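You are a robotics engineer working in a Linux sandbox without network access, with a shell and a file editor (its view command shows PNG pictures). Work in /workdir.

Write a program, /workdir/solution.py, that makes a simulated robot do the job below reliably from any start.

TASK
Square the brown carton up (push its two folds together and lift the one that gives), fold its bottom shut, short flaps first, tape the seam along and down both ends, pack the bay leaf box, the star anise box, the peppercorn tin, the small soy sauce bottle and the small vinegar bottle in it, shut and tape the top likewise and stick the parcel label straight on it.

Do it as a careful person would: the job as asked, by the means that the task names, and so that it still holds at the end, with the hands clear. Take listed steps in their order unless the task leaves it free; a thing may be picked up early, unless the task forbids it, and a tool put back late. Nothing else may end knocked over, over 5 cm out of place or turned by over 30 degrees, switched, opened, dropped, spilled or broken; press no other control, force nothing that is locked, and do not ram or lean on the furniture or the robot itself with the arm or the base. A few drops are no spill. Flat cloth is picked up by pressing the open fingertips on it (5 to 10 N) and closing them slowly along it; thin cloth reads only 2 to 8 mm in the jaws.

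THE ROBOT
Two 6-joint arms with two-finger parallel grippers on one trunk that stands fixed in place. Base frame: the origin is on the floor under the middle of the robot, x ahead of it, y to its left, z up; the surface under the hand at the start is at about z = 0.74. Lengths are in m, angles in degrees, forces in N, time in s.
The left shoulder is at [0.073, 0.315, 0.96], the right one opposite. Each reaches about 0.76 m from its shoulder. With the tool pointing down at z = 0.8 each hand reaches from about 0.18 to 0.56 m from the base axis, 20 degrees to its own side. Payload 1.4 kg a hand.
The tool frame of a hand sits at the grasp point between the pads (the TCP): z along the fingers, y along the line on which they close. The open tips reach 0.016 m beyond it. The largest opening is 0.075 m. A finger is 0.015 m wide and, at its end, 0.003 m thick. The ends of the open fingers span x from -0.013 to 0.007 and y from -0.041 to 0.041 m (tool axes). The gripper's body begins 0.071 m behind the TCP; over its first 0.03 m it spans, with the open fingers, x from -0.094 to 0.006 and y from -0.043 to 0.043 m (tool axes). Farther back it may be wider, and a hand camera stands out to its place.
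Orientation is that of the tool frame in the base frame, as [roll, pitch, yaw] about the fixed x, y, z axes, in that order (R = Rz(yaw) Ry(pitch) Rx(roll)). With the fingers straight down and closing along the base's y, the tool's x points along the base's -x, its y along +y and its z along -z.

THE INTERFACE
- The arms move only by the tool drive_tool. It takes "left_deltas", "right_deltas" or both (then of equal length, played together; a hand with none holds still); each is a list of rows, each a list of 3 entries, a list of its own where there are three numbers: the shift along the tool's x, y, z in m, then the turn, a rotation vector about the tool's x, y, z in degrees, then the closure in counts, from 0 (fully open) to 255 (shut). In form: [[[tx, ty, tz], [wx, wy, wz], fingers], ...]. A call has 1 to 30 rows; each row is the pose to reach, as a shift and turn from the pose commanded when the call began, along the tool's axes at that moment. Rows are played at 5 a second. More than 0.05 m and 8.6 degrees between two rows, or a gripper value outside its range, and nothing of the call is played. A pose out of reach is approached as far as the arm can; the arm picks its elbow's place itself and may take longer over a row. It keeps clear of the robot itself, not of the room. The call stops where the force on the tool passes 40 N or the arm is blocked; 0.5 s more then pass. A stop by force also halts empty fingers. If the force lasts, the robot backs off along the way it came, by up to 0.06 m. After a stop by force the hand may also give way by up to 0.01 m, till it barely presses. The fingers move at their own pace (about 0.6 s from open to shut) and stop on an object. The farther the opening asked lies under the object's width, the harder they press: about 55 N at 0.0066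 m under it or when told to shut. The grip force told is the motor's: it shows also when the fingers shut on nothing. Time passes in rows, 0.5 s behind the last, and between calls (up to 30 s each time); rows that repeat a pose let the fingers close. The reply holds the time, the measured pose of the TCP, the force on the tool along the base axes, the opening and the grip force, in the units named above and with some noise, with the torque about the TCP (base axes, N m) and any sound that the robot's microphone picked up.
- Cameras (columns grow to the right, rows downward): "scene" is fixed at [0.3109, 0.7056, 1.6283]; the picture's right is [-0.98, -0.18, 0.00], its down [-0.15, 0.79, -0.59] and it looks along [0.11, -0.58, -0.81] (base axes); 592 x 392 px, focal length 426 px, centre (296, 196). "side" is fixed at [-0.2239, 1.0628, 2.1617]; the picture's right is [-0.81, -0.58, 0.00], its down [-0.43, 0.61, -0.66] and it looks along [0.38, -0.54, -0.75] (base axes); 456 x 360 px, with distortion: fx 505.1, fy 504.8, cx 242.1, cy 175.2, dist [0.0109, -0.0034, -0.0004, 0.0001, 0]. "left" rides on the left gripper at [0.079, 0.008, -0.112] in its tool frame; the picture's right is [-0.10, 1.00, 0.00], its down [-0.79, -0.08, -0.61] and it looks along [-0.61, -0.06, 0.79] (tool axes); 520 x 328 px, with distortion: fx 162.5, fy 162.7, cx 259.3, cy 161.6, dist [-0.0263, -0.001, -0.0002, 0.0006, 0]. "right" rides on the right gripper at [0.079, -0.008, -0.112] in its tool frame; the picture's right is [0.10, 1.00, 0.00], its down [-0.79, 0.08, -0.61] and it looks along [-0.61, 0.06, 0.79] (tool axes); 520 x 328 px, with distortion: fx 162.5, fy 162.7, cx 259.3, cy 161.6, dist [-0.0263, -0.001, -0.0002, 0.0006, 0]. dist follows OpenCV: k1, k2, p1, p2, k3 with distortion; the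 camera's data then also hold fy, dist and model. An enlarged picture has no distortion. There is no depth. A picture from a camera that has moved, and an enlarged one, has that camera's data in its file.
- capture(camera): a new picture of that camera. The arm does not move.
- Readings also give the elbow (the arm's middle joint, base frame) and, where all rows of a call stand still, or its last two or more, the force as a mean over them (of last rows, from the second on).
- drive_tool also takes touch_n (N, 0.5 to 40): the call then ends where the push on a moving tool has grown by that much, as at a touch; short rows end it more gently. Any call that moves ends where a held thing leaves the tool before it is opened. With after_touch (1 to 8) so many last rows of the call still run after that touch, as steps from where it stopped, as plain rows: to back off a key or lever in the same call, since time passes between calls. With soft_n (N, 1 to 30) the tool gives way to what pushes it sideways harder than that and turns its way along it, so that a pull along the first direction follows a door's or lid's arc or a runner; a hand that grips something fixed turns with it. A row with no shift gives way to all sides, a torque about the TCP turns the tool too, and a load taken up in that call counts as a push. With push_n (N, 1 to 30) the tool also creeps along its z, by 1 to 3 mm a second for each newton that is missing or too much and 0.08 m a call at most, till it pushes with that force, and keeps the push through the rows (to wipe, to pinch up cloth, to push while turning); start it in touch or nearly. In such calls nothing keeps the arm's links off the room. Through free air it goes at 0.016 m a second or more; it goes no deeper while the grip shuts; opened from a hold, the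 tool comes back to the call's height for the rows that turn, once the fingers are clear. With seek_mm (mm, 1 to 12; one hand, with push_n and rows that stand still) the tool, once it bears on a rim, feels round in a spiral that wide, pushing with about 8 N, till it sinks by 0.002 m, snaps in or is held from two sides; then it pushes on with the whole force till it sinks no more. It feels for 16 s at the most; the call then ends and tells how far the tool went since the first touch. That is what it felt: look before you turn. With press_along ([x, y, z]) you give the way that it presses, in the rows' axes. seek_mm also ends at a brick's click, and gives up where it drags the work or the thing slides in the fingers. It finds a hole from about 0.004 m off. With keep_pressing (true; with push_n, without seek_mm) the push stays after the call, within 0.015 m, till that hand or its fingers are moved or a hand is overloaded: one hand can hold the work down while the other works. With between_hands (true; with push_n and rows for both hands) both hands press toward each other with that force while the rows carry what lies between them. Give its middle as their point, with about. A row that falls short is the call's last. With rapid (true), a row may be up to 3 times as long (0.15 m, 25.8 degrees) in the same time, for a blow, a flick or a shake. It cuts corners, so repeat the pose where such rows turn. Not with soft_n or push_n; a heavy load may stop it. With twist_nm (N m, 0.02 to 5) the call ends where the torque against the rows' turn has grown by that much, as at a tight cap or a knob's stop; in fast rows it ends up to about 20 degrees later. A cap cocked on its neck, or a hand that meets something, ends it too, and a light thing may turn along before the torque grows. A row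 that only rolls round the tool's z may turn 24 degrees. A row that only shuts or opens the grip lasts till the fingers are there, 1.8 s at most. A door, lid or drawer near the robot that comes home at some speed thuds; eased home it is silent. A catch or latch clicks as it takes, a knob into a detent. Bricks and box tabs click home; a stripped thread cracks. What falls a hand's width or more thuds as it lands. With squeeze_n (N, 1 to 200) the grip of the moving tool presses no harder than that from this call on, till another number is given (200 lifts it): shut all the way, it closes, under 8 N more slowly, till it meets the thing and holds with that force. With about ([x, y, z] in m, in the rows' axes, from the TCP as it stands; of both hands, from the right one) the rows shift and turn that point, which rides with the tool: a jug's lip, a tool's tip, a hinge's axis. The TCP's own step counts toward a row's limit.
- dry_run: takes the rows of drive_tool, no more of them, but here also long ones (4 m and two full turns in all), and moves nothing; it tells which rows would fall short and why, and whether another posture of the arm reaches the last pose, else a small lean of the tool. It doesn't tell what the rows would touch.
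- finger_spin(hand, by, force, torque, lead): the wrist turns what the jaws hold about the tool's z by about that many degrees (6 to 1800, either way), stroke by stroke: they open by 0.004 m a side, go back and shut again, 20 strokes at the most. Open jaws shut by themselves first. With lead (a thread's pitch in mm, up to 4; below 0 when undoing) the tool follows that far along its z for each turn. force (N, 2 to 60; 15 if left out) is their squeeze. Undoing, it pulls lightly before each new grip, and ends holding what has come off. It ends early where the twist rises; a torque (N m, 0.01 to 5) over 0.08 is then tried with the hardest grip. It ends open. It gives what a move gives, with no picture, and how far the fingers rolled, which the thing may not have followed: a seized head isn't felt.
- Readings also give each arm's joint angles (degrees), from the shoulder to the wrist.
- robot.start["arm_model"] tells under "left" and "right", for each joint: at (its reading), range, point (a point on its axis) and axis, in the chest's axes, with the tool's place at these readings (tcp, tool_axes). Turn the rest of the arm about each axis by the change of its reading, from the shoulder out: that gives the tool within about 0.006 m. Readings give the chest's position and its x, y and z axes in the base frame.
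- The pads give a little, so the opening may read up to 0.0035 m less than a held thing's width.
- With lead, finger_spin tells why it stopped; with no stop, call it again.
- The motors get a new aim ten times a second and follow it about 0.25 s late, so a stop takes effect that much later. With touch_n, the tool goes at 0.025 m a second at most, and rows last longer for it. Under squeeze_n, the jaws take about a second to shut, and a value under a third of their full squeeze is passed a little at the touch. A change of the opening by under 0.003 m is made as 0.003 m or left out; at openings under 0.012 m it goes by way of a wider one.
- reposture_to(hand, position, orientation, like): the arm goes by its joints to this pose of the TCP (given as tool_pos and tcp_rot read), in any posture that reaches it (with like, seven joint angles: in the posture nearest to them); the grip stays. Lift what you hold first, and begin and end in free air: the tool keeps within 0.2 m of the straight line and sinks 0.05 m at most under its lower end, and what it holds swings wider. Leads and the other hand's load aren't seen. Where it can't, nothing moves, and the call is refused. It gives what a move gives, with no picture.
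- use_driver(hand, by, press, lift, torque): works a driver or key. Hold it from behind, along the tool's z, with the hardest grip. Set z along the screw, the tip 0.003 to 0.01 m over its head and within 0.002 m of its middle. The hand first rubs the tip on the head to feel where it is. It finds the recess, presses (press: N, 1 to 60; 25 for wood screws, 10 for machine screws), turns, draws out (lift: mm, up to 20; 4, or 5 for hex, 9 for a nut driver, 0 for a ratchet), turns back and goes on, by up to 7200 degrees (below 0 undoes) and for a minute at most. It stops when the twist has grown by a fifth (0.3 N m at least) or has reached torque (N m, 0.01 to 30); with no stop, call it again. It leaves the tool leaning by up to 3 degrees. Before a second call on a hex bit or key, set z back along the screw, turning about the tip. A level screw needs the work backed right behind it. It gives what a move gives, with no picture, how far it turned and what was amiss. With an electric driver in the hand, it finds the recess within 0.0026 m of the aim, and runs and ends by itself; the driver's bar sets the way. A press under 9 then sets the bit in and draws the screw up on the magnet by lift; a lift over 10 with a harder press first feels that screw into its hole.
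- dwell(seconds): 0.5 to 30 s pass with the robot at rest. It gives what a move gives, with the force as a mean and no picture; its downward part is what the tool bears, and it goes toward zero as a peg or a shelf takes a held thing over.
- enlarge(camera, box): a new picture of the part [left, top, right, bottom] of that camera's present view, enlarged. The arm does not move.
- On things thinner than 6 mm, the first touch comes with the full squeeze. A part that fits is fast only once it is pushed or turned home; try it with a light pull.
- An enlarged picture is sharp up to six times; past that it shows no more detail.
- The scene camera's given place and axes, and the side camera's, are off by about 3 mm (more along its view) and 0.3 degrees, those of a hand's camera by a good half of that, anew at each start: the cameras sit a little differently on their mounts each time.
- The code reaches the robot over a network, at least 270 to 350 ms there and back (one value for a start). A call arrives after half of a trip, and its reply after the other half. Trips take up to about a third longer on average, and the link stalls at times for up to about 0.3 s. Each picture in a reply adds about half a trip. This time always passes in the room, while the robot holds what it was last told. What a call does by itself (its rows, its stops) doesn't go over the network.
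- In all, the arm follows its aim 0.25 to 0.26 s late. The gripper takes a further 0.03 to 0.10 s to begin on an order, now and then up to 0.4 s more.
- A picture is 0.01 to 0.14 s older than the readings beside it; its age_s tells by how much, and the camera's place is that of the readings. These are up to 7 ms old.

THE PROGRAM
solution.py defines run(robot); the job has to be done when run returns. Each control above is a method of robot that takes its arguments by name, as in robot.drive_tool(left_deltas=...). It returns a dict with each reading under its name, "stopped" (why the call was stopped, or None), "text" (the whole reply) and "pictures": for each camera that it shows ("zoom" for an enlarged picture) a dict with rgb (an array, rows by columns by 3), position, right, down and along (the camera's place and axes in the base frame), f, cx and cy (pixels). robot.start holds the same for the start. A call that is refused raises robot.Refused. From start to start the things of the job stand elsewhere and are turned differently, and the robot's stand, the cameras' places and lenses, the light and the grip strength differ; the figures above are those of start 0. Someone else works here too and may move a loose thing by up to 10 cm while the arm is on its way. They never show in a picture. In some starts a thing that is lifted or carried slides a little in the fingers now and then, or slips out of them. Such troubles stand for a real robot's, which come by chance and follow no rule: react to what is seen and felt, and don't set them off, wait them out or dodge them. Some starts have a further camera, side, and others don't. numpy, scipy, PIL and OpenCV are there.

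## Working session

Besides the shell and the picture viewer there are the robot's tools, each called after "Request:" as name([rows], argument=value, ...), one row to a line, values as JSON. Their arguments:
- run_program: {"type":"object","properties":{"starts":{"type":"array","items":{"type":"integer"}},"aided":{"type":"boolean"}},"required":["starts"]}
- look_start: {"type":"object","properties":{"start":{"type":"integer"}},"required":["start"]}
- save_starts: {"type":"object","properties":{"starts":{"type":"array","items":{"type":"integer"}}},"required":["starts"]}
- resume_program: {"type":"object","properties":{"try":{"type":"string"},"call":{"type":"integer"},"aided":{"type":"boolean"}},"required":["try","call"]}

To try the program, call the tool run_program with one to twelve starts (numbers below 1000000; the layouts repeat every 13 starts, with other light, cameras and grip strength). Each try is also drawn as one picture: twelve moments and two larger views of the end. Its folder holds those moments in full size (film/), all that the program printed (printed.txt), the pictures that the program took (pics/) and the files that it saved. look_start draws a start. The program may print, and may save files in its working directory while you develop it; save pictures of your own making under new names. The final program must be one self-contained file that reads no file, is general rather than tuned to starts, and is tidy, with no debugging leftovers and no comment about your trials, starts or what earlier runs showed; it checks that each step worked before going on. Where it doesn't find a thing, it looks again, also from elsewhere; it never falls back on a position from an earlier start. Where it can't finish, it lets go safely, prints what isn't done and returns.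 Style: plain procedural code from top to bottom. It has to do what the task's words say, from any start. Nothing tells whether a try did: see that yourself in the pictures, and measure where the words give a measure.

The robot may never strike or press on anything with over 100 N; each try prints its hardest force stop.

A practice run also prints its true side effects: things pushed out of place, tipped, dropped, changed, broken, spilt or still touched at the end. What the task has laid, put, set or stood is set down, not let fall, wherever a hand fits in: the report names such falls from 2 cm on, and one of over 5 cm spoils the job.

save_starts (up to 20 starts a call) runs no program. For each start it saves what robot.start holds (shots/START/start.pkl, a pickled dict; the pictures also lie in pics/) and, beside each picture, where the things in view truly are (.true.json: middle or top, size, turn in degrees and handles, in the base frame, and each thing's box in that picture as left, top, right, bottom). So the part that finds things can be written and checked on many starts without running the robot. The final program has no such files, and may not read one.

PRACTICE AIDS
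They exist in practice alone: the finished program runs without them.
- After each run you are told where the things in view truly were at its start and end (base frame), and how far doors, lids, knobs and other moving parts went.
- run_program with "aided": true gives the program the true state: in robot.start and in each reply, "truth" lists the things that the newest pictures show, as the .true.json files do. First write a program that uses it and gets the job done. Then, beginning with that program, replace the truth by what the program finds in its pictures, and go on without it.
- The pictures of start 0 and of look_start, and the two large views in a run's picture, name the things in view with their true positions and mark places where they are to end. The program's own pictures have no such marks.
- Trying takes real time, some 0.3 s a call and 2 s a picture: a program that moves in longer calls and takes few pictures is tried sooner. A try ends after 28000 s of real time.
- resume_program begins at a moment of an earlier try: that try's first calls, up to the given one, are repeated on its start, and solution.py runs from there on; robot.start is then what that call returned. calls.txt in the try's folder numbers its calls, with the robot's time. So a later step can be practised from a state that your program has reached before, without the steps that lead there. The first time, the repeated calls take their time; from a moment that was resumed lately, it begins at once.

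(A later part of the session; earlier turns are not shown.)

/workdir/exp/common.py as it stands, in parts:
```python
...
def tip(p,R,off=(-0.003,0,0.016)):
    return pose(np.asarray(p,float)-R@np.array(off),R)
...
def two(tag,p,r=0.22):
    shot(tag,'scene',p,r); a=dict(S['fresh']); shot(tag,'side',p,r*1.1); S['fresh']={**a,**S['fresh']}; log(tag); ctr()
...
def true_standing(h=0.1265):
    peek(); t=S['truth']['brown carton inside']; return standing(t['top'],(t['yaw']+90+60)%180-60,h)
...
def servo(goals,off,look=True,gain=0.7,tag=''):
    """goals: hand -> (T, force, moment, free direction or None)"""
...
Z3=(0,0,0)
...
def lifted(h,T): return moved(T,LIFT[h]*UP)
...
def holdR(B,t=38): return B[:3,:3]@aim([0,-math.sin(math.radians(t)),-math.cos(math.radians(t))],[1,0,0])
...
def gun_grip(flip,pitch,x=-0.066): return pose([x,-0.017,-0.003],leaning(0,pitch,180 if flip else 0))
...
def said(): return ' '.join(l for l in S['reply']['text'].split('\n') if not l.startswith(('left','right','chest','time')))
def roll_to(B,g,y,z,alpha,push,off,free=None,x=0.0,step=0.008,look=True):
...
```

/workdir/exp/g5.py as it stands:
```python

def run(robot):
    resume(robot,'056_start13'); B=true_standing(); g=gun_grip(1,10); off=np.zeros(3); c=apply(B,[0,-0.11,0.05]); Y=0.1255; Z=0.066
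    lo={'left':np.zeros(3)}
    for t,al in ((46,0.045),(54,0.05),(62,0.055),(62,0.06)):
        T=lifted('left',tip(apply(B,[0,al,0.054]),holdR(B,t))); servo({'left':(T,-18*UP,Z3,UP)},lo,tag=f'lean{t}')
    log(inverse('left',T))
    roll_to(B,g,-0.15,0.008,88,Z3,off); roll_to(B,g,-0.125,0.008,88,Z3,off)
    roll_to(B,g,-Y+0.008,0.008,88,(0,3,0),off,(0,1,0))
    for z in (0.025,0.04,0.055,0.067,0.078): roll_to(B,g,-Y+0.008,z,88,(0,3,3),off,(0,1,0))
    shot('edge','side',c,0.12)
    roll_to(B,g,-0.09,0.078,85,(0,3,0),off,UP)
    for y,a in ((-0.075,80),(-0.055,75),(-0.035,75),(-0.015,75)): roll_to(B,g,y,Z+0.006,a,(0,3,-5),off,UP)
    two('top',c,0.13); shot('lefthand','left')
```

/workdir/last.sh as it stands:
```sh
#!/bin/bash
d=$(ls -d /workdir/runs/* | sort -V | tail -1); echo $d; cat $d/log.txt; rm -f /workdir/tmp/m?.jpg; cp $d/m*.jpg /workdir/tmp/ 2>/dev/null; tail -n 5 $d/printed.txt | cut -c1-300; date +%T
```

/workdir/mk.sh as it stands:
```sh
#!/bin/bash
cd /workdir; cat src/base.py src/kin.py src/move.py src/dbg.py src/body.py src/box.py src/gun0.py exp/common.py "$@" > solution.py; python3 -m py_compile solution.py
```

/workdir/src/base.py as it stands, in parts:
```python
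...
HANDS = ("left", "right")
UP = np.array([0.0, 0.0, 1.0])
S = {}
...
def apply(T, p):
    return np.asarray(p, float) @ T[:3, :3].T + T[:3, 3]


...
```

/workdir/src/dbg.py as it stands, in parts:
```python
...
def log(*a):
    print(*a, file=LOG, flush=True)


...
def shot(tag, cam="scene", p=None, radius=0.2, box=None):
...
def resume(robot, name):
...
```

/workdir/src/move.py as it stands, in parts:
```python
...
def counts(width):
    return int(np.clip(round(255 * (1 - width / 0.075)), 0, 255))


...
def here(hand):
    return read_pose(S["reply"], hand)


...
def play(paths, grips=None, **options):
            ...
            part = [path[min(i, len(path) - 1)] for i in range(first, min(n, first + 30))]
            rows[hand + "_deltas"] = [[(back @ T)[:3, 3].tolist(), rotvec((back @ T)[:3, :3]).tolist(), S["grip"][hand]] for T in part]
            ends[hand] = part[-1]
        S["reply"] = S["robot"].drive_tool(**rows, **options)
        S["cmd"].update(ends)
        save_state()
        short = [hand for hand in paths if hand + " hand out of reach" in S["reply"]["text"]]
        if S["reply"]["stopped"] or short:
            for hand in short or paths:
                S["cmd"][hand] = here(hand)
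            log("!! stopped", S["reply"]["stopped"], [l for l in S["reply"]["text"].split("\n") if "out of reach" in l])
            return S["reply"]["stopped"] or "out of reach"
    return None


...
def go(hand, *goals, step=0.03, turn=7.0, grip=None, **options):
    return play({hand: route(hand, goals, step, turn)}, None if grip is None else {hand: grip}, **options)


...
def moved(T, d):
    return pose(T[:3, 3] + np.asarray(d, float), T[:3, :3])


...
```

```bash
cd /workdir && ./last.sh | sed 's/sh=90 l=92 r=90 //'
```

```text
/workdir/runs/058_start13
resumed at 467.0 state of 465.8
lean46 l o=[0 0 0] e=[-2 6 0] c=[0.47, -0.053] y=24 f=90 b=90
lean54 l o=[ 1 -4 0] e=[-1 -5 2] c=[0.47, -0.053] y=24 f=90 b=90
!! stopped stopped in row 2 (left hand): the arm was blocked (hand on something outside); the commanded pose is now the measured one []
lean62 l o=[ 2 -1 0] e=[ 12 -14 31] c=[0.47, -0.053] y=24 sh=89 l=92 r=89 f=74 b=58
!! stopped stopped in row 23 (left hand): the arm was blocked (hand on something outside); the commanded pose is now the measured one []
lean62 l o=[-7 9 0] e=[-1 4 31] c=[0.47, -0.052] y=25 sh=89 l=92 r=88 f=73 b=59
(array([ 27.408 ,  14.658 , 118.1691,  -8.6005,  56.5811, -20.5393]), 54.581079325512576)
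y=-0.150 z=0.008 a=88 o=[0 0 0] e=[-63 29 -59] F=[ 5 -2 -3] stops so far: 2 c=[0.47, -0.052] y=25 sh=89 l=92 r=88 f=73 b=59 gun_err=[-3 -4 -6]
y=-0.125 z=0.008 a=88 o=[ 40 -20 40] e=[-12 5 -26] F=[-6 2 -7] stops so far: 2 c=[0.47, -0.052] y=25 sh=89 l=92 r=88 f=73 b=59 gun_err=[-4 -5 -5]
y=-0.117 z=0.008 a=88 o=[ 40 -24 40] e=[-13 5 -25] F=[-3 -3 -5] stops so far: 2 c=[0.469, -0.051] y=25 sh=89 l=92 r=88 f=73 b=59 gun_err=[-4 -8 -5]
y=-0.117 z=0.025 a=88 o=[ 40 -24 40] e=[14 5 -6] F=[-7 0 -8] stops so far: 2 c=[0.469, -0.05] y=25 sh=89 l=92 r=88 f=73 b=60 gun_err=[-4 -8 -7]
y=-0.117 z=0.040 a=88 o=[ 30 -24 40] e=[ 13 4 -11] F=[ 1 -2 -6] stops so far: 2 c=[0.469, -0.05] y=25 sh=89 l=92 r=88 f=73 b=60 gun_err=[-3 -7 -8]
y=-0.117 z=0.055 a=88 o=[ 21 -24 40] e=[ 7 4 -8] F=[ 2 -2 -8] stops so far: 2 c=[0.469, -0.05] y=25 sh=89 l=92 r=88 f=73 b=60 gun_err=[-3 -7 -8]
y=-0.117 z=0.067 a=88 o=[ 16 -24 40] e=[ 8 8 -2] F=[-0 -1 -5] stops so far: 2 c=[0.469, -0.05] y=25 sh=89 l=92 r=88 f=73 b=60 gun_err=[-3 -7 -7]
y=-0.117 z=0.078 a=88 o=[ 10 -24 40] e=[ 3 13 -5] F=[-4 0 -9] stops so far: 2 c=[0.468, -0.05] y=25 sh=89 l=92 r=88 f=73 b=60 gun_err=[-4 -7 -7]
y=-0.090 z=0.078 a=85 o=[ 9 -24 40] e=[-10 -1 -9] F=[ 5 -5 -1] stops so far: 2 c=[0.457, -0.044] y=20 sh=88 l=92 r=89 f=74 b=60 gun_err=[-3 -8 -7]
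y=-0.075 z=0.072 a=80 o=[ 16 -23 40] e=[-13 -12 -6] F=[ 1 -5 2] stops so far: 2 c=[0.456, -0.044] y=19 sh=89 l=92 r=88 f=75 b=60 gun_err=[ -3 -10 -4]
y=-0.055 z=0.072 a=75 o=[ 25 -15 40] e=[-16 -19 -10] F=[-0 -6 0] stops so far: 2 c=[0.452, -0.035] y=18 sh=89 l=92 r=89 f=76 b=62 gun_err=[ -3 -11 -3]
y=-0.035 z=0.072 a=75 o=[36 -1 40] e=[-25 7 -28] F=[-2 -4 -2] stops so far: 2 c=[0.437, 0.023] y=12 sh=89 l=92 r=89 f=78 b=64 gun_err=[ -6 -5 -10]
y=-0.015 z=0.072 a=75 o=[40 -6 40] e=[-38 24 -45] F=[-7 -4 -9] stops so far: 2 c=[0.431, 0.051] y=11 sh=89 l=92 r=89 f=78 b=65 gun_err=[ -4 -12 -3]
top
   truth c=[0.356, 0.035, 0.866] yaw=-79.0 tilt=90 z=[0.816, 0.917] bbf=65 rbf=89 Fbf=78 lbf=92 bw=91 rw=89 lw=89
16:59:03
```

```bash
cd /workdir && python3 - <<'EOF'
s=open('src/move.py').read()
s=s.replace("for hand in short or paths:\n                S[\"cmd\"][hand] = here(hand)","for hand in HANDS if S[\"reply\"][\"stopped\"] else short:\n                S[\"cmd\"][hand] = here(hand)")
open('src/move.py','w').write(s)
s=open('exp/g5.py').read()
a=s.index("    for t,al in"); b=s.index("    log(inverse")
s=s[:a]+"""    for t,al,w,f in ((42,0.05,0.065,17),(46,0.06,0.055,16),(48,0.07,0.045,14),(48,0.08,0.045,14)):
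        S['grip']['left']=counts(w); T=lifted('left',tip(apply(B,[0,al,0.054]),holdR(B,t))); servo({'left':(T,-f*UP,Z3,UP)},lo,tag=f'lean{t}')
"""+s[b:]
open('exp/g5.py','w').write(s)
EOF
grep -n "HANDS if" src/move.py; ./mk.sh exp/g5.py
```

```text
69:            for hand in HANDS if S["reply"]["stopped"] else short:
```

Request:
resume_program(try="056_start13", call=229, aided=true)

```text
start 13: the program ran to its end; ended at 503 s after 39 calls; force stops 0; side effects: padala carton back bottom is still touched; padala carton front bottom is still touched; padala gun is still touched; picture: runs/059_start13/film.png
truly, at the start (base frame, m): brown carton middle [0.419, 0.047, 0.742], turned -91.0 degrees; bay leaf box middle [0.67, 0.404, 0.76], turned 139.0 degrees; brown carton inside top [0.375, 0.048, 0.818], turned -91.0 degrees; star anise box middle [0.585, 0.306, 0.764], turned 139.0 degrees; peppercorn tin middle [0.497, 0.33, 0.772], turned 139.0 degrees; small soy sauce bottle middle [0.633, 0.49, 0.784], turned 139.0 degrees; small vinegar bottle middle [0.564, 0.411, 0.784], turned 139.0 degrees; parcel label middle [0.461, -0.459, 0.815], turned -94.0 degrees; brown carton back bottom flap middle [0.327, -0.1, 0.751], turned to 0.0 degrees (shut 90.0, open 0.0); brown carton front bottom flap middle [0.331, 0.049, 0.742], turned to 0.0 degrees (shut 90.0, open 0.0); brown carton left bottom flap middle [0.335, 0.084, 0.748], turned to 0.0 degrees (shut 90.0, open 0.0); brown carton back wall middle [0.416, -0.103, 0.751], turned to 178.0 degrees (shut 90.0, open 0.0); brown carton left wall middle [0.42, 0.082, 0.748], turned to 2.0 degrees (shut 90.0, open 0.0); brown carton back top flap middle [0.504, -0.105, 0.751],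 turned to 0.0 degrees (shut 90.0, open 0.0); brown carton front top flap middle [0.508, 0.045, 0.742], turned to 0.0 degrees (shut 90.0, open 0.0); brown carton left top flap middle [0.505, 0.08, 0.748], turned to 0.0 degrees (shut 90.0, open 0.0)
truly, at the end (base frame, m): brown carton middle [0.402, -0.082, 0.866], turned -65.0 degrees; bay leaf box middle [0.67, 0.404, 0.76], turned 139.0 degrees; brown carton inside top [0.472, -0.05, 0.911], turned -65.0 degrees; star anise box middle [0.585, 0.306, 0.764], turned 139.0 degrees; peppercorn tin middle [0.497, 0.33, 0.772], turned 139.0 degrees; small soy sauce bottle middle [0.633, 0.49, 0.784], turned 139.0 degrees; small vinegar bottle middle [0.564, 0.411, 0.784], turned 139.0 degrees; parcel label middle [0.461, -0.459, 0.815], turned -94.0 degrees; brown carton left bottom flap middle [0.441, 0.015, 0.912], turned to 91.6 degrees (shut 90.0, open 0.0); brown carton left wall middle [0.426, 0.05, 0.866], turned to 89.1 degrees (shut 90.0, open 0.0); red tape gun middle [0.474, -0.107, 1.081], turned -44.0 degrees; brown carton back bottom flap middle [0.508, -0.036, 0.917], turned to 90.3 degrees (shut 90.0, open 0.0); brown carton front bottom flap middle [0.437, -0.066, 0.917], turned to 90.4 degrees (shut 90.0, open 0.0); brown carton back wall middle [0.543, -0.02, 0.866], turned to 90.9 degrees (shut 90.0, open 0.0); brown carton left top flap middle [0.426, 0.05, 0.782], turned to 1.1 degrees (shut 90.0, open 0.0); brown carton right bottom flap middle [0.504, -0.118, 0.913], turned to 90.0 degrees (shut 90.0, open 0.0)
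truly, parts that move: brown carton back bottom flap turns from 90 (shut) to 0 (open) degrees: 0 at the start, 0 to 90.3 on the way, 90.3 at the end; brown carton front bottom flap turns from 90 (shut) to 0 (open) degrees: 0 at the start, 0 to 90.4 on the way, 90.4 at the end; brown carton left bottom flap turns from 90 (shut) to 0 (open) degrees: 0 at the start, 0 to 91.7 on the way, 91.6 at the end; brown carton back wall turns from 90 (shut) to 0 (open) degrees: 178 at the start, 90.3 to 178 on the way, 90.9 at the end; brown carton left wall turns from 90 (shut) to 0 (open) degrees: 2 at the start, 2 to 89.7 on the way, 89.1 at the end; brown carton back top flap turns from 90 (shut) to 0 (open) degrees: 0 at the start, 0 to 0 on the way, 0 at the end; brown carton front top flap turns from 90 (shut) to 0 (open) degrees: 0 at the start, 0 to 0 on the way, 0 at the end; brown carton left top flap turns from 90 (shut) to 0 (open) degrees: 0 at the start, 0 to 1.1 on the way, 1.1 at the end
```

```bash
cd /workdir && ./last.sh | sed 's/sh=90 l=92 r=90 //'
```

```text
/workdir/runs/059_start13
resumed at 467.0 state of 465.8
lean42 l o=[0 0 0] e=[-1 -1 2] c=[0.47, -0.053] y=24 f=90 b=90
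lean46 l o=[0 1 0] e=[ 2 -8 4] c=[0.471, -0.052] y=25 sh=89 l=92 r=90 f=90 b=90
lean48 l o=[-1 6 0] e=[4 2 5] c=[0.473, -0.05] y=25 sh=89 l=92 r=90 f=90 b=90
lean48 l o=[-3 5 0] e=[-1 0 4] c=[0.473, -0.05] y=25 sh=89 l=92 r=90 f=90 b=90
(array([ 28.6963,  15.4009, 106.1662,  16.9749,  63.2322, -27.0129]), 61.23222174300327)
y=-0.150 z=0.008 a=88 o=[0 0 0] e=[ 0 -0 -6] F=[ 3 -1 -6] c=[0.473, -0.05] y=25 sh=89 l=92 r=90 f=90 b=90 gun_err=[-3 -5 -8]
y=-0.125 z=0.008 a=88 o=[-0 0 4] e=[ 3 -2 4] F=[ 7 -3 -3] c=[0.473, -0.05] y=25 sh=89 l=92 r=90 f=90 b=90 gun_err=[-3 -5 -9]
y=-0.117 z=0.008 a=88 o=[-2 2 2] e=[-0 5 1] F=[ 6 -5 -2] c=[0.473, -0.05] y=25 sh=89 l=92 r=90 f=90 b=90 gun_err=[-3 -8 -8]
y=-0.117 z=0.025 a=88 o=[-2 2 1] e=[13 4 17] F=[ 4 -5 -4] c=[0.472, -0.05] y=25 sh=89 l=92 r=90 f=90 b=90 gun_err=[-3 -8 -9]
y=-0.117 z=0.040 a=88 o=[-11 2 -11] e=[14 5 19] F=[ 4 -4 -2] c=[0.472, -0.05] y=25 sh=89 l=92 r=90 f=90 b=90 gun_err=[-2 -8 -9]
y=-0.117 z=0.055 a=88 o=[-21 2 -24] e=[ 7 17 18] F=[ 4 -2 -0] c=[0.473, -0.05] y=25 sh=89 l=92 r=90 f=90 b=90 gun_err=[-1 -8 -8]
y=-0.117 z=0.067 a=88 o=[-26 2 -37] e=[ 4 21 8] F=[ 6 -2 1] c=[0.472, -0.05] y=25 sh=89 l=92 r=90 f=90 b=90 gun_err=[-2 -6 -9]
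y=-0.117 z=0.078 a=88 o=[-29 2 -40] e=[-5 33 -2] F=[ 2 -2 -4] c=[0.472, -0.05] y=25 sh=89 l=92 r=90 f=90 b=90 gun_err=[-2 -7 -9]
y=-0.090 z=0.078 a=85 o=[-25 2 -38] e=[-0 37 -3] F=[ 2 -2 1] c=[0.472, -0.05] y=25 sh=89 l=92 r=90 f=90 b=90 gun_err=[-2 -7 -8]
y=-0.075 z=0.072 a=80 o=[-25 -24 -38] e=[ 2 22 0] F=[ 1 -1 7] heard: rip c=[0.472, -0.05] y=25 sh=89 l=92 r=90 f=90 b=90 gun_err=[-1 -6 -6]
y=-0.055 z=0.072 a=75 o=[-27 -40 -38] e=[ 4 5 -0] F=[ 1 -0 7] c=[0.472, -0.05] y=25 sh=89 l=92 r=90 f=90 b=90 gun_err=[-0 -7 -5]
y=-0.035 z=0.072 a=75 o=[-29 -40 -38] e=[ 3 -5 -0] F=[ 2 -1 6] c=[0.472, -0.05] y=25 sh=89 l=92 r=90 f=90 b=90 gun_err=[-0 -9 -4]
y=-0.015 z=0.072 a=75 o=[-31 -36 -38] e=[-0 -3 -0] F=[-2 -2 3] heard: rip c=[0.472, -0.05] y=25 sh=89 l=92 r=90 f=90 b=90 gun_err=[ -0 -10 -5]
top
   truth c=[0.402, -0.082, 0.866] yaw=-65.0 tilt=90 z=[0.816, 0.917] lbf=92 lw=89 bbf=90 Fbf=90 bw=91 ltf=1 rbf=90
17:01:07
```

View /workdir/runs/059_start13/m0.jpg

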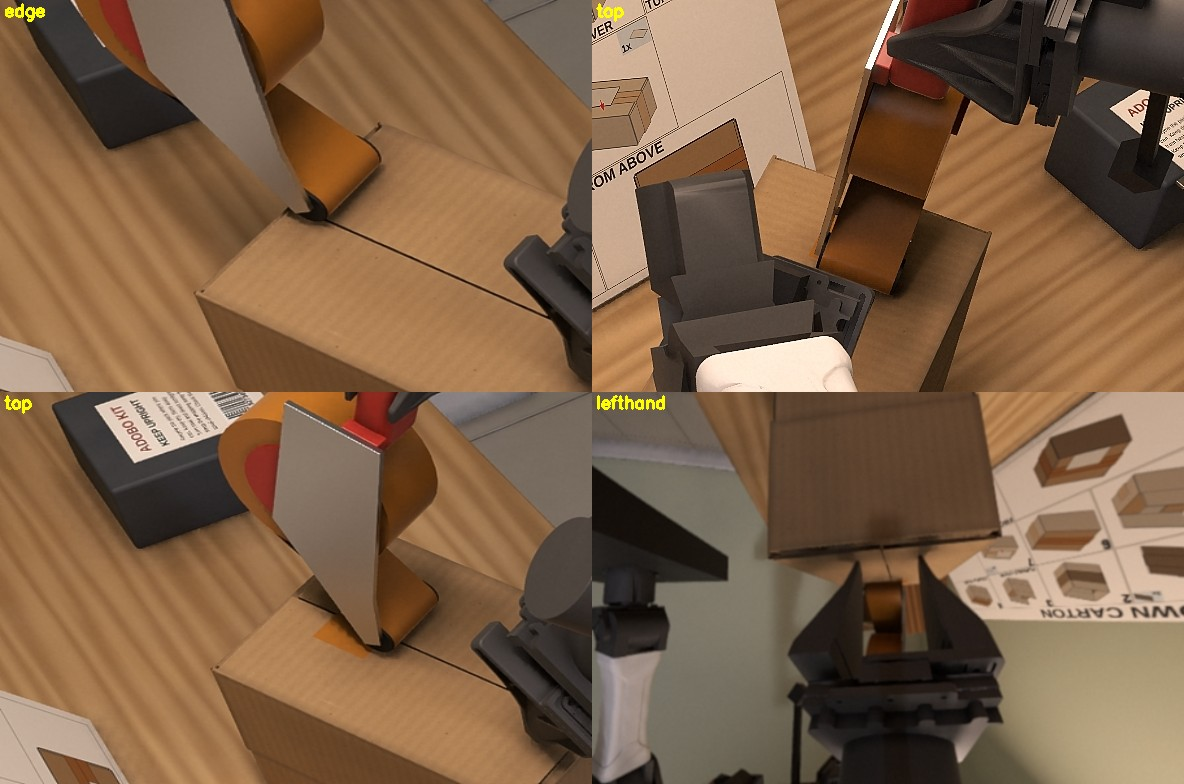

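```bash
cd /workdir && tail -n 1 runs/059_start13/calls.txt && cat > exp/g6.py <<'EOF'

def run(robot):
    resume(robot,'059_start13'); B=true_standing(); g=gun_grip(1,10); off=np.array([-0.031,-0.034,-0.03]); c=apply(B,[0,0.06,0.05]); Y=0.1255; Z=0.066
    for y,a in ((0.005,75),(0.02,75)): roll_to(B,g,y,Z+0.006,a,(0,3,-5),off,UP)
    T=here('left'); go('left',T,moved(T,B[:3,:3]@[0,0.03,0.04]),step=0.01); two('free',c,0.15)
    go('left',moved(T,B[:3,:3]@[0,0.22,0.05]))
    for y,a in ((0.04,70),(0.06,64),(0.08,58),(0.10,52),(0.115,48),(0.13,45)): roll_to(B,g,y,Z+0.006,a,(0,3,-5),off,UP)
    shot('edge','side',c,0.15); shot('edge','left')
    B=true_standing()
    for y,z in ((0.14,0.06),(0.135,0.045),(0.13,0.03),(0.13,0.015)): roll_to(B,g,y,z,45,(0,0,-3),off,(0,1,0))
    two('down',c,0.15)
    for a in (55,65,75,85): roll_to(B,g,0.128,0.012,a,(0,-1,-3),off,(0,1,0))
    two('cut',c,0.15)
EOF
./mk.sh exp/g6.py
```

```text
268 502.8 s capture
```

Request:
resume_program(try="059_start13", call=268, aided=true)

```text
start 13: the program ran to its end; ended at 549 s after 44 calls; force stops 0; side effects: padala gun is still touched; picture: runs/060_start13/film.png
truly, at the start (base frame, m): brown carton middle [0.419, 0.047, 0.742], turned -91.0 degrees; bay leaf box middle [0.67, 0.404, 0.76], turned 139.0 degrees; brown carton inside top [0.375, 0.048, 0.818], turned -91.0 degrees; star anise box middle [0.585, 0.306, 0.764], turned 139.0 degrees; peppercorn tin middle [0.497, 0.33, 0.772], turned 139.0 degrees; small soy sauce bottle middle [0.633, 0.49, 0.784], turned 139.0 degrees; small vinegar bottle middle [0.564, 0.411, 0.784], turned 139.0 degrees; parcel label middle [0.461, -0.459, 0.815], turned -94.0 degrees; brown carton back bottom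 flap middle [0.327, -0.1, 0.751], turned to 0.0 degrees (shut 90.0, open 0.0); brown carton front bottom flap middle [0.331, 0.049, 0.742], turned to 0.0 degrees (shut 90.0, open 0.0); brown carton left bottom flap middle [0.335, 0.084, 0.748], turned to 0.0 degrees (shut 90.0, open 0.0); brown carton back wall middle [0.416, -0.103, 0.751], turned to 178.0 degrees (shut 90.0, open 0.0); brown carton left wall middle [0.42, 0.082, 0.748], turned to 2.0 degrees (shut 90.0, open 0.0); brown carton back top flap middle [0.504, -0.105, 0.751], turned to 0.0 degrees (shut 90.0, open 0.0); brown carton front top flap middle [0.508, 0.045, 0.742], turned to 0.0 degrees (shut 90.0, open 0.0); brown carton left top flap middle [0.505, 0.08, 0.748], turned to 0.0 degrees (shut 90.0, open 0.0)
truly, at the end (base frame, m): brown carton middle [0.403, -0.082, 0.866], turned -65.0 degrees; bay leaf box middle [0.67, 0.404, 0.76], turned 139.0 degrees; brown carton inside top [0.473, -0.05, 0.911], turned -65.0 degrees; star anise box middle [0.585, 0.306, 0.764], turned 139.0 degrees; peppercorn tin middle [0.497, 0.33, 0.772], turned 139.0 degrees; small soy sauce bottle middle [0.633, 0.49, 0.784], turned 139.0 degrees; small vinegar bottle middle [0.564, 0.411, 0.784], turned 139.0 degrees; parcel label middle [0.461, -0.459, 0.815], turned -94.0 degrees; red tape gun middle [0.441, -0.014, 1.075], turned 3.0 degrees; brown carton left bottom flap middle [0.442, 0.016, 0.912], turned to 91.6 degrees (shut 90.0, open 0.0); brown carton front bottom flap middle [0.438, -0.066, 0.917], turned to 90.3 degrees (shut 90.0, open 0.0); brown carton left wall middle [0.427, 0.051, 0.866], turned to 89.1 degrees (shut 90.0, open 0.0); brown carton back bottom flap middle [0.509, -0.036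, 0.917], turned to 90.3 degrees (shut 90.0, open 0.0); brown carton right bottom flap middle [0.504, -0.118, 0.913], turned to 90.0 degrees (shut 90.0, open 0.0); brown carton left top flap middle [0.427, 0.05, 0.782], turned to 1.1 degrees (shut 90.0, open 0.0); brown carton back wall middle [0.544, -0.02, 0.866], turned to 90.9 degrees (shut 90.0, open 0.0)
truly, parts that move: brown carton back bottom flap turns from 90 (shut) to 0 (open) degrees: 0 at the start, 0 to 90.3 on the way, 90.3 at the end; brown carton front bottom flap turns from 90 (shut) to 0 (open) degrees: 0 at the start, 0 to 90.4 on the way, 90.3 at the end; brown carton left bottom flap turns from 90 (shut) to 0 (open) degrees: 0 at the start, 0 to 91.7 on the way, 91.6 at the end; brown carton back wall turns from 90 (shut) to 0 (open) degrees: 178 at the start, 90.3 to 178 on the way, 90.9 at the end; brown carton left wall turns from 90 (shut) to 0 (open) degrees: 2 at the start, 2 to 89.7 on the way, 89.1 at the end; brown carton back top flap turns from 90 (shut) to 0 (open) degrees: 0 at the start, 0 to 0 on the way, 0 at the end; brown carton front top flap turns from 90 (shut) to 0 (open) degrees: 0 at the start, 0 to 0 on the way, 0 at the end; brown carton left top flap turns from 90 (shut) to 0 (open) degrees: 0 at the start, 0 to 1.1 on the way, 1.1 at the end
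```

```bash
cd /workdir && ./last.sh | sed 's/sh=[0-9]* l=92 r=90 //'
```

```text
/workdir/runs/060_start13
resumed at 502.8 state of 501.2
y=0.005 z=0.072 a=75 o=[-31 -34 -30] e=[-5 -3 -1] F=[-3 -1 0] heard: rip c=[0.472, -0.05] y=25 f=90 b=90 gun_err=[ 0 -9 -4]
y=0.020 z=0.072 a=75 o=[-27 -32 -30] e=[-3 1 -1] F=[-2 -2 1] heard: rip c=[0.472, -0.05] y=25 f=90 b=90 gun_err=[ 0 -10 -5]
free
   truth c=[0.402, -0.082, 0.866] yaw=-65.0 tilt=90 z=[0.816, 0.917] lbf=92 lw=89 Fbf=90 bbf=90 bw=91 ltf=1 rbf=90
y=0.040 z=0.072 a=70 o=[-25 -33 -30] e=[-2 6 -2] F=[-2 -3 1] heard: rip c=[0.472, -0.05] y=25 f=90 b=90 gun_err=[ 1 -10 -5]
y=0.060 z=0.072 a=64 o=[-24 -37 -30] e=[-1 3 -4] F=[-4 -5 1] heard: rip c=[0.472, -0.05] y=25 f=90 b=90 gun_err=[ 2 -10 -3]
y=0.080 z=0.072 a=58 o=[-24 -39 -30] e=[-0 1 -6] F=[-2 -3 2] heard: rip c=[0.472, -0.05] y=25 f=90 b=90 gun_err=[ 3 -10 -3]
y=0.100 z=0.072 a=52 o=[-24 -40 -30] e=[-3 -6 -9] F=[-3 -3 4] c=[0.472, -0.05] y=25 f=90 b=90 gun_err=[ 4 -10 -1]
y=0.115 z=0.072 a=48 o=[-22 -35 -30] e=[ -4 -5 -11] F=[-4 -5 3] heard: rip c=[0.472, -0.05] y=25 f=90 b=90 gun_err=[ 5 -9 -1]
y=0.130 z=0.072 a=45 o=[-19 -32 -30] e=[ -4 -5 -13] F=[-2 -4 3] heard: rip c=[0.472, -0.05] y=25 f=90 b=90 gun_err=[ 6 -8 -1]
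y=0.140 z=0.060 a=45 o=[-16 -28 -30] e=[ -8 -29 -3] F=[-0 -2 2] heard: rip c=[0.472, -0.05] y=25 f=90 b=90 gun_err=[ 6 -7 1]
y=0.135 z=0.045 a=45 o=[-11 -28 -28] e=[ -5 -30 11] F=[-1 -1 6] c=[0.472, -0.05] y=25 f=90 b=90 gun_err=[ 5 -4 1]
y=0.130 z=0.030 a=45 o=[ -7 -28 -36] e=[ 3 -27 24] F=[-3 2 10] c=[0.472, -0.05] y=25 f=90 b=90 gun_err=[ 5 -5 3]
y=0.130 z=0.015 a=45 o=[ -9 -28 -40] e=[ 9 -28 37] F=[-1 3 14] c=[0.472, -0.05] y=25 f=90 b=90 gun_err=[ 4 -5 5]
down
   truth c=[0.402, -0.082, 0.866] yaw=-65.0 tilt=90 z=[0.816, 0.917] lbf=92 lw=89 Fbf=90 bbf=90 ltf=1 bw=91 rbf=90
y=0.128 z=0.012 a=55 o=[-15 -28 -40] e=[ 9 -47 39] F=[ 1 4 12] heard: rip c=[0.472, -0.05] y=25 f=90 b=90 gun_err=[ 3 -6 6]
y=0.128 z=0.012 a=65 o=[-22 -28 -40] e=[ 15 -48 46] F=[-0 2 13] heard: rip c=[0.472, -0.05] y=25 f=90 b=90 gun_err=[ 1 -10 4]
y=0.128 z=0.012 a=75 o=[-32 -28 -40] e=[ 23 -38 56] F=[-0 0 12] heard: rip c=[0.473, -0.05] y=25 f=90 b=90 gun_err=[ 1 -13 1]
y=0.128 z=0.012 a=85 o=[-40 -28 -40] e=[ 28 -23 62] F=[-1 -0 6] heard: rip c=[0.473, -0.05] y=25 f=90 b=90 gun_err=[ 0 -11 -2]
cut
   truth c=[0.403, -0.082, 0.866] yaw=-65.0 tilt=90 z=[0.816, 0.917] lbf=92 Fbf=90 lw=89 bbf=90 rbf=90 ltf=1 bw=91
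17:04:58
```

View /workdir/runs/060_start13/m0.jpg

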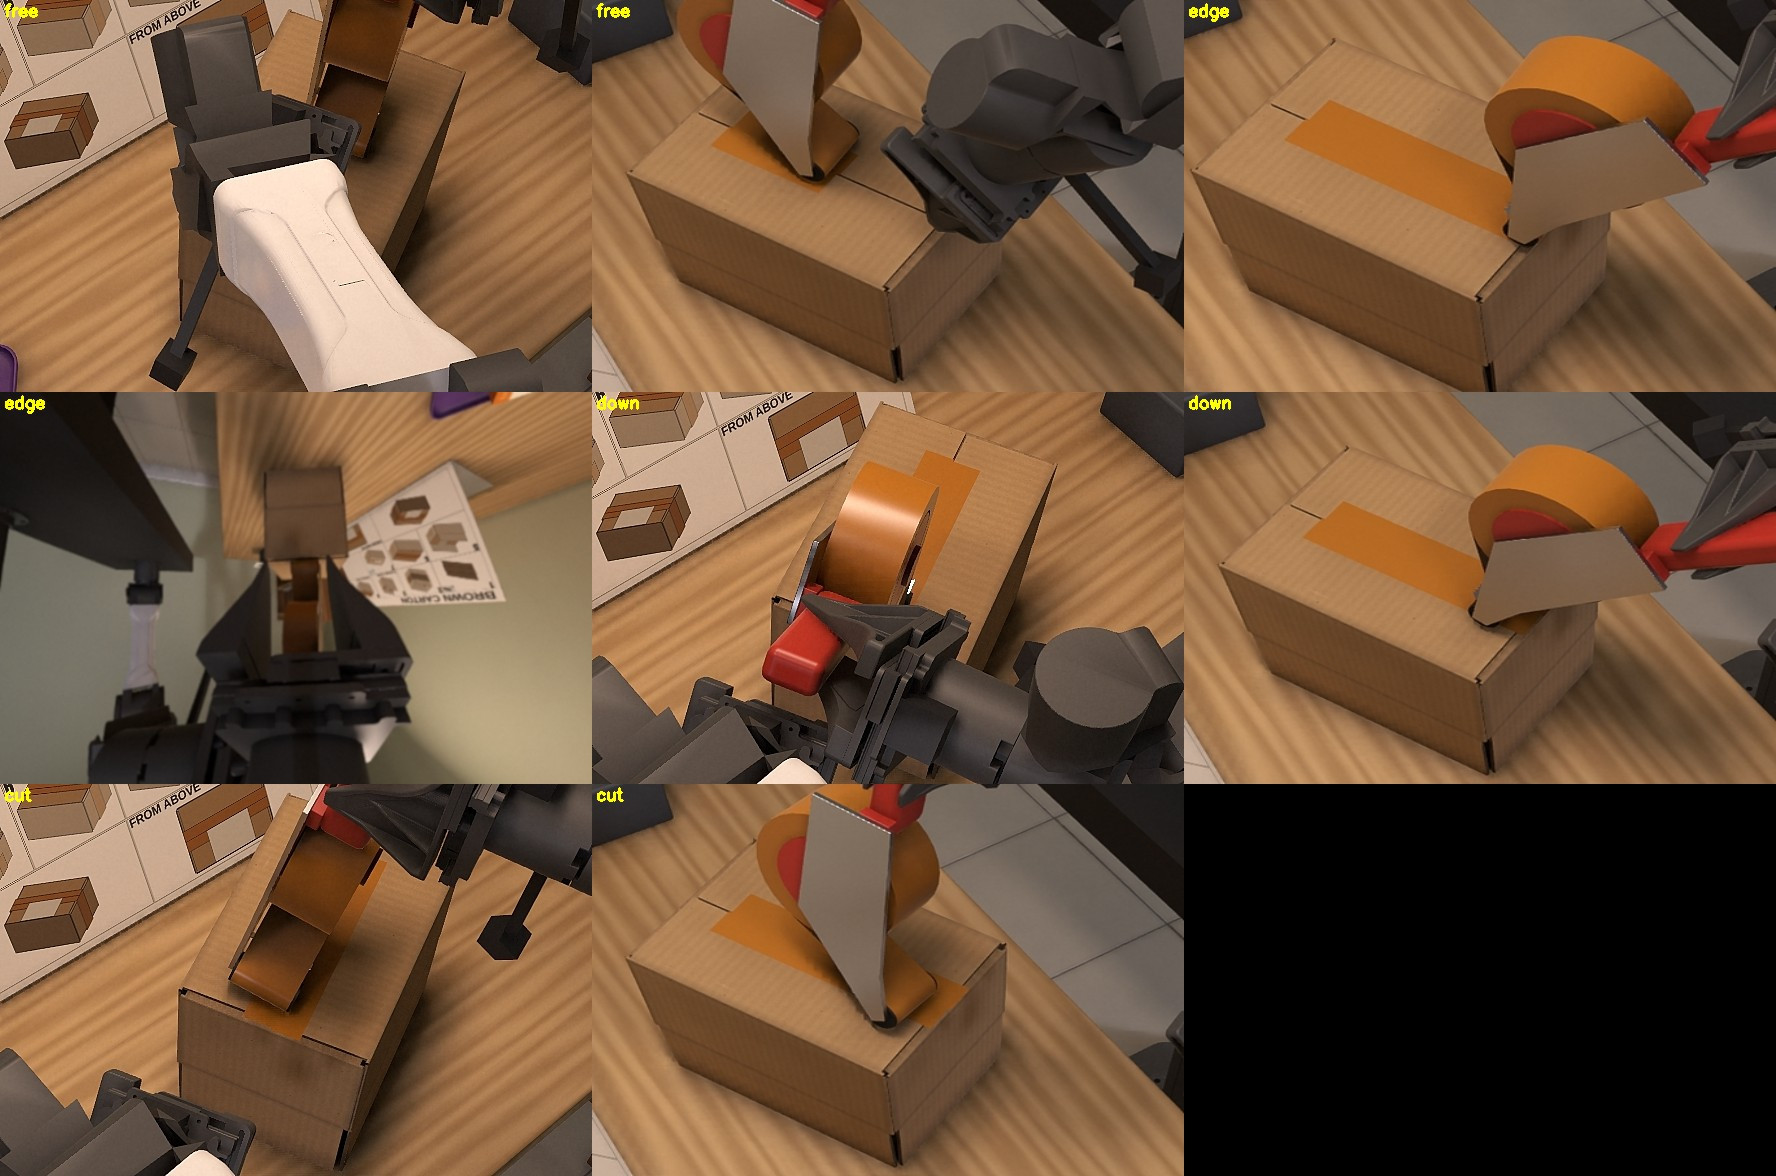

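```bash
cd /workdir && tail -n 1 runs/060_start13/calls.txt && cat > exp/g7.py <<'EOF'

def run(robot):
    resume(robot,'060_start13'); B=true_standing(); g=gun_grip(1,10); off=np.array([-0.005,0,0.0]); c=apply(B,[0,0.06,0.08]); Y=0.1255; Z=0.066
    roll_to(B,g,0.105,Z+0.006,80,(0,0,-5),off,UP); roll_to(B,g,0.105,Z+0.006,80,(0,0,-5),off,UP)
    for z in (0.075,0.085,0.095,0.11,0.13,0.15): 
        roll_to(B,g,0.105,z,80,Z3,off)
        if z in (0.085,0.11,0.15): shot(f'lift{z}','side',c,0.15)
    for y in (0.08,0.05): roll_to(B,g,y,0.15,80,Z3,off)
    two('end',c,0.15)
EOF
./mk.sh exp/g7.py
```

```text
312 548.3 s enlarge
```

Request:
resume_program(try="060_start13", call=312, aided=true)

```text
start 13: the program ran to its end; ended at 573 s after 26 calls; force stops 0; side effects: padala gun is still touched; picture: runs/061_start13/film.png
truly, at the start (base frame, m): brown carton middle [0.419, 0.047, 0.742], turned -91.0 degrees; bay leaf box middle [0.67, 0.404, 0.76], turned 139.0 degrees; brown carton inside top [0.375, 0.048, 0.818], turned -91.0 degrees; star anise box middle [0.585, 0.306, 0.764], turned 139.0 degrees; peppercorn tin middle [0.497, 0.33, 0.772], turned 139.0 degrees; small soy sauce bottle middle [0.633, 0.49, 0.784], turned 139.0 degrees; small vinegar bottle middle [0.564, 0.411, 0.784], turned 139.0 degrees; parcel label middle [0.461, -0.459, 0.815], turned -94.0 degrees; brown carton back bottom flap middle [0.327, -0.1, 0.751], turned to 0.0 degrees (shut 90.0, open 0.0); brown carton front bottom flap middle [0.331, 0.049, 0.742], turned to 0.0 degrees (shut 90.0, open 0.0); brown carton left bottom flap middle [0.335, 0.084, 0.748], turned to 0.0 degrees (shut 90.0, open 0.0); brown carton back wall middle [0.416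, -0.103, 0.751], turned to 178.0 degrees (shut 90.0, open 0.0); brown carton left wall middle [0.42, 0.082, 0.748], turned to 2.0 degrees (shut 90.0, open 0.0); brown carton back top flap middle [0.504, -0.105, 0.751], turned to 0.0 degrees (shut 90.0, open 0.0); brown carton front top flap middle [0.508, 0.045, 0.742], turned to 0.0 degrees (shut 90.0, open 0.0); brown carton left top flap middle [0.505, 0.08, 0.748], turned to 0.0 degrees (shut 90.0, open 0.0)
truly, at the end (base frame, m): brown carton middle [0.401, -0.083, 0.866], turned -65.0 degrees; bay leaf box middle [0.67, 0.404, 0.76], turned 139.0 degrees; brown carton inside top [0.47, -0.051, 0.911], turned -65.0 degrees; star anise box middle [0.585, 0.306, 0.764], turned 139.0 degrees; peppercorn tin middle [0.497, 0.33, 0.772], turned 139.0 degrees; small soy sauce bottle middle [0.633, 0.49, 0.784], turned 139.0 degrees; small vinegar bottle middle [0.564, 0.411, 0.784], turned 139.0 degrees; parcel label middle [0.461, -0.459, 0.815], turned -94.0 degrees; red tape gun middle [0.464, -0.036, 1.155], turned -84.0 degrees; brown carton left wall middle [0.424, 0.05, 0.866], turned to 89.1 degrees (shut 90.0, open 0.0); brown carton left bottom flap middle [0.44, 0.015, 0.912], turned to 91.6 degrees (shut 90.0, open 0.0); brown carton left top flap middle [0.425, 0.049, 0.782], turned to 1.1 degrees (shut 90.0, open 0.0); brown carton back bottom flap middle [0.507, -0.037, 0.917], turned to 90.3 degrees (shut 90.0, open 0.0); brown carton front bottom flap middle [0.435, -0.067, 0.917], turned to 90.3 degrees (shut 90.0, open 0.0); brown carton right bottom flap middle [0.502, -0.119, 0.913], turned to 90.0 degrees (shut 90.0, open 0.0); brown carton back wall middle [0.541, -0.021, 0.866], turned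 to 90.9 degrees (shut 90.0, open 0.0)
truly, parts that move: brown carton back bottom flap turns from 90 (shut) to 0 (open) degrees: 0 at the start, 0 to 90.3 on the way, 90.3 at the end; brown carton front bottom flap turns from 90 (shut) to 0 (open) degrees: 0 at the start, 0 to 90.4 on the way, 90.3 at the end; brown carton left bottom flap turns from 90 (shut) to 0 (open) degrees: 0 at the start, 0 to 91.6 on the way, 91.6 at the end; brown carton back wall turns from 90 (shut) to 0 (open) degrees: 178 at the start, 90.9 to 178 on the way, 90.9 at the end; brown carton left wall turns from 90 (shut) to 0 (open) degrees: 2 at the start, 2 to 89.1 on the way, 89.1 at the end; brown carton back top flap turns from 90 (shut) to 0 (open) degrees: 0 at the start, 0 to 0 on the way, 0 at the end; brown carton front top flap turns from 90 (shut) to 0 (open) degrees: 0 at the start, 0 to 0 on the way, 0 at the end; brown carton left top flap turns from 90 (shut) to 0 (open) degrees: 0 at the start, 0 to 1.1 on the way, 1.1 at the end
```

```bash
cd /workdir && ./last.sh | sed 's/sh=[0-9]* l=92 r=90 //'
```

```text
/workdir/runs/061_start13
resumed at 548.3 state of 547.0
y=0.105 z=0.072 a=80 o=[-5 0 0] e=[-6 2 -2] F=[-3 -3 -3] c=[0.47, -0.051] y=25 f=90 b=90 gun_err=[ -1 -10 -4]
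y=0.105 z=0.072 a=80 o=[-1 -1 0] e=[-5 1 -2] F=[-3 -2 -3] c=[0.47, -0.051] y=25 f=90 b=90 gun_err=[-2 -9 -4]
y=0.105 z=0.075 a=80 o=[ 3 -2 0] e=[1 1 2] F=[-5 -2 -8] c=[0.47, -0.051] y=25 f=90 b=90 gun_err=[-3 -7 -7]
y=0.105 z=0.085 a=80 o=[ 2 -3 -2] e=[1 0 3] F=[ 1 -0 -3] c=[0.47, -0.051] y=25 f=90 b=90 gun_err=[-3 -7 -7]
y=0.105 z=0.095 a=80 o=[ 1 -3 -3] e=[ 1 -1 -3] F=[-3 -2 -8] c=[0.47, -0.051] y=25 f=90 b=90 gun_err=[-3 -7 -7]
y=0.105 z=0.110 a=80 o=[ 1 -3 -1] e=[2 2 1] F=[ -7 -4 -10] c=[0.47, -0.051] y=25 f=90 b=90 gun_err=[-3 -9 -6]
y=0.105 z=0.130 a=80 o=[-1 -4 -1] e=[-0 0 1] F=[-4 -2 -8] c=[0.47, -0.051] y=25 f=90 b=90 gun_err=[-2 -8 -6]
y=0.105 z=0.150 a=80 o=[-0 -4 -2] e=[-1 0 -1] F=[ -5 -3 -10] c=[0.47, -0.051] y=25 f=90 b=90 gun_err=[-2 -8 -6]
y=0.080 z=0.150 a=80 o=[ 0 -4 -1] e=[ 3 4 -2] F=[ 4 3 -0] c=[0.47, -0.051] y=25 f=90 b=90 gun_err=[-3 -6 -7]
y=0.050 z=0.150 a=80 o=[-2 -7 0] e=[ 2 -1 -2] F=[4 2 0] heard: snap c=[0.47, -0.051] y=25 f=90 b=90 gun_err=[-4 -5 -6]
end
   truth c=[0.401, -0.083, 0.866] yaw=-65.0 tilt=90 z=[0.816, 0.917] lw=89 lbf=92 ltf=1 bbf=90 Fbf=90 rbf=90 bw=91
17:08:59
```

View /workdir/runs/061_start13/m0.jpg

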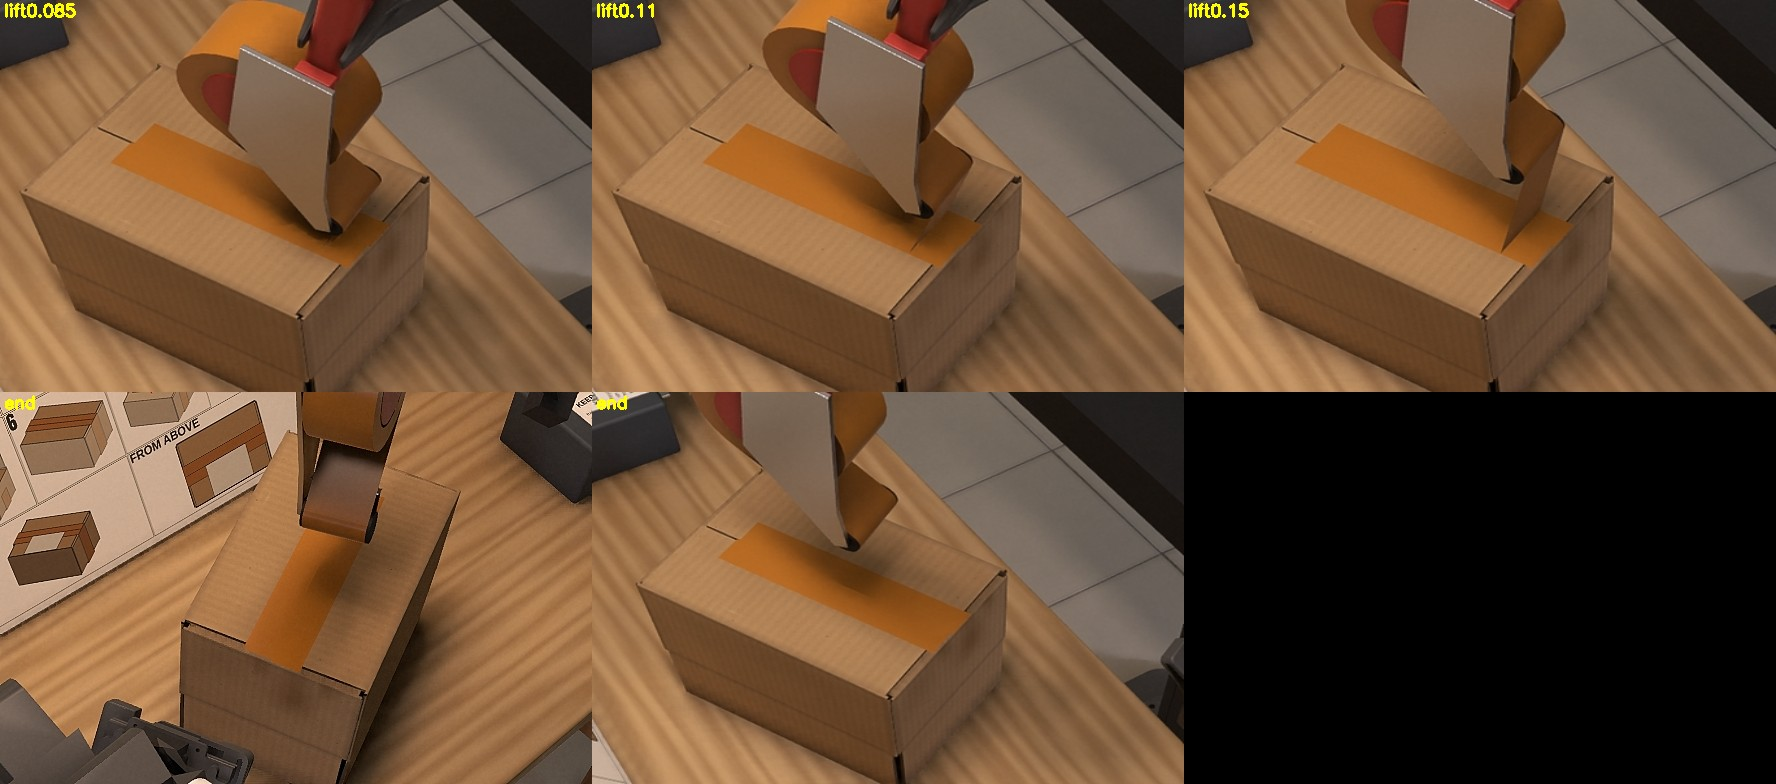

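```bash
cd /workdir && cat > exp/g7.py <<'EOF'

def run(robot):
    resume(robot,'060_start13'); B=true_standing(); g=gun_grip(1,10); off=np.array([0.003,0,0.0]); c=apply(B,[0,0.06,0.08]); Y=0.1255; Z=0.066
    go('left',moved(here('left'),[-0.05,0.1,0.0]))
    for a in (85,100,112,120,128,136,144,152):
        roll_to(B,g,0.09,Z+0.006,a,(0,0,-4),off,UP,look=False)
        if a in (120,136,152): shot(f'tilt{a}','side',c,0.12)
        if 'snap' in said(): break
    shot(f'tilt{a}','side',c,0.12)
    roll_to(B,g,0.09,0.1,a,Z3,off);  roll_to(B,g,0.05,0.1,90,Z3,off); shot('after','side',c,0.15)
    roll_to(B,g,-0.09,0.1,70,Z3,off); roll_to(B,g,-0.09,0.08,70,Z3,off)
    for f in (0,1,2,3,4,5):
        roll_to(B,g,-0.09,0.072,70,(0,0,-f),off,UP,look=False);  roll_to(B,g,-0.08,0.072,70,(0,0,-f),off,UP,look=False)
    roll_to(B,g,-0.06,0.072,70,(0,0,-f),off,UP,look=False)
    two('end',B[:3,3],0.15)
EOF
./mk.sh exp/g7.py
```

```text
(no output)
```

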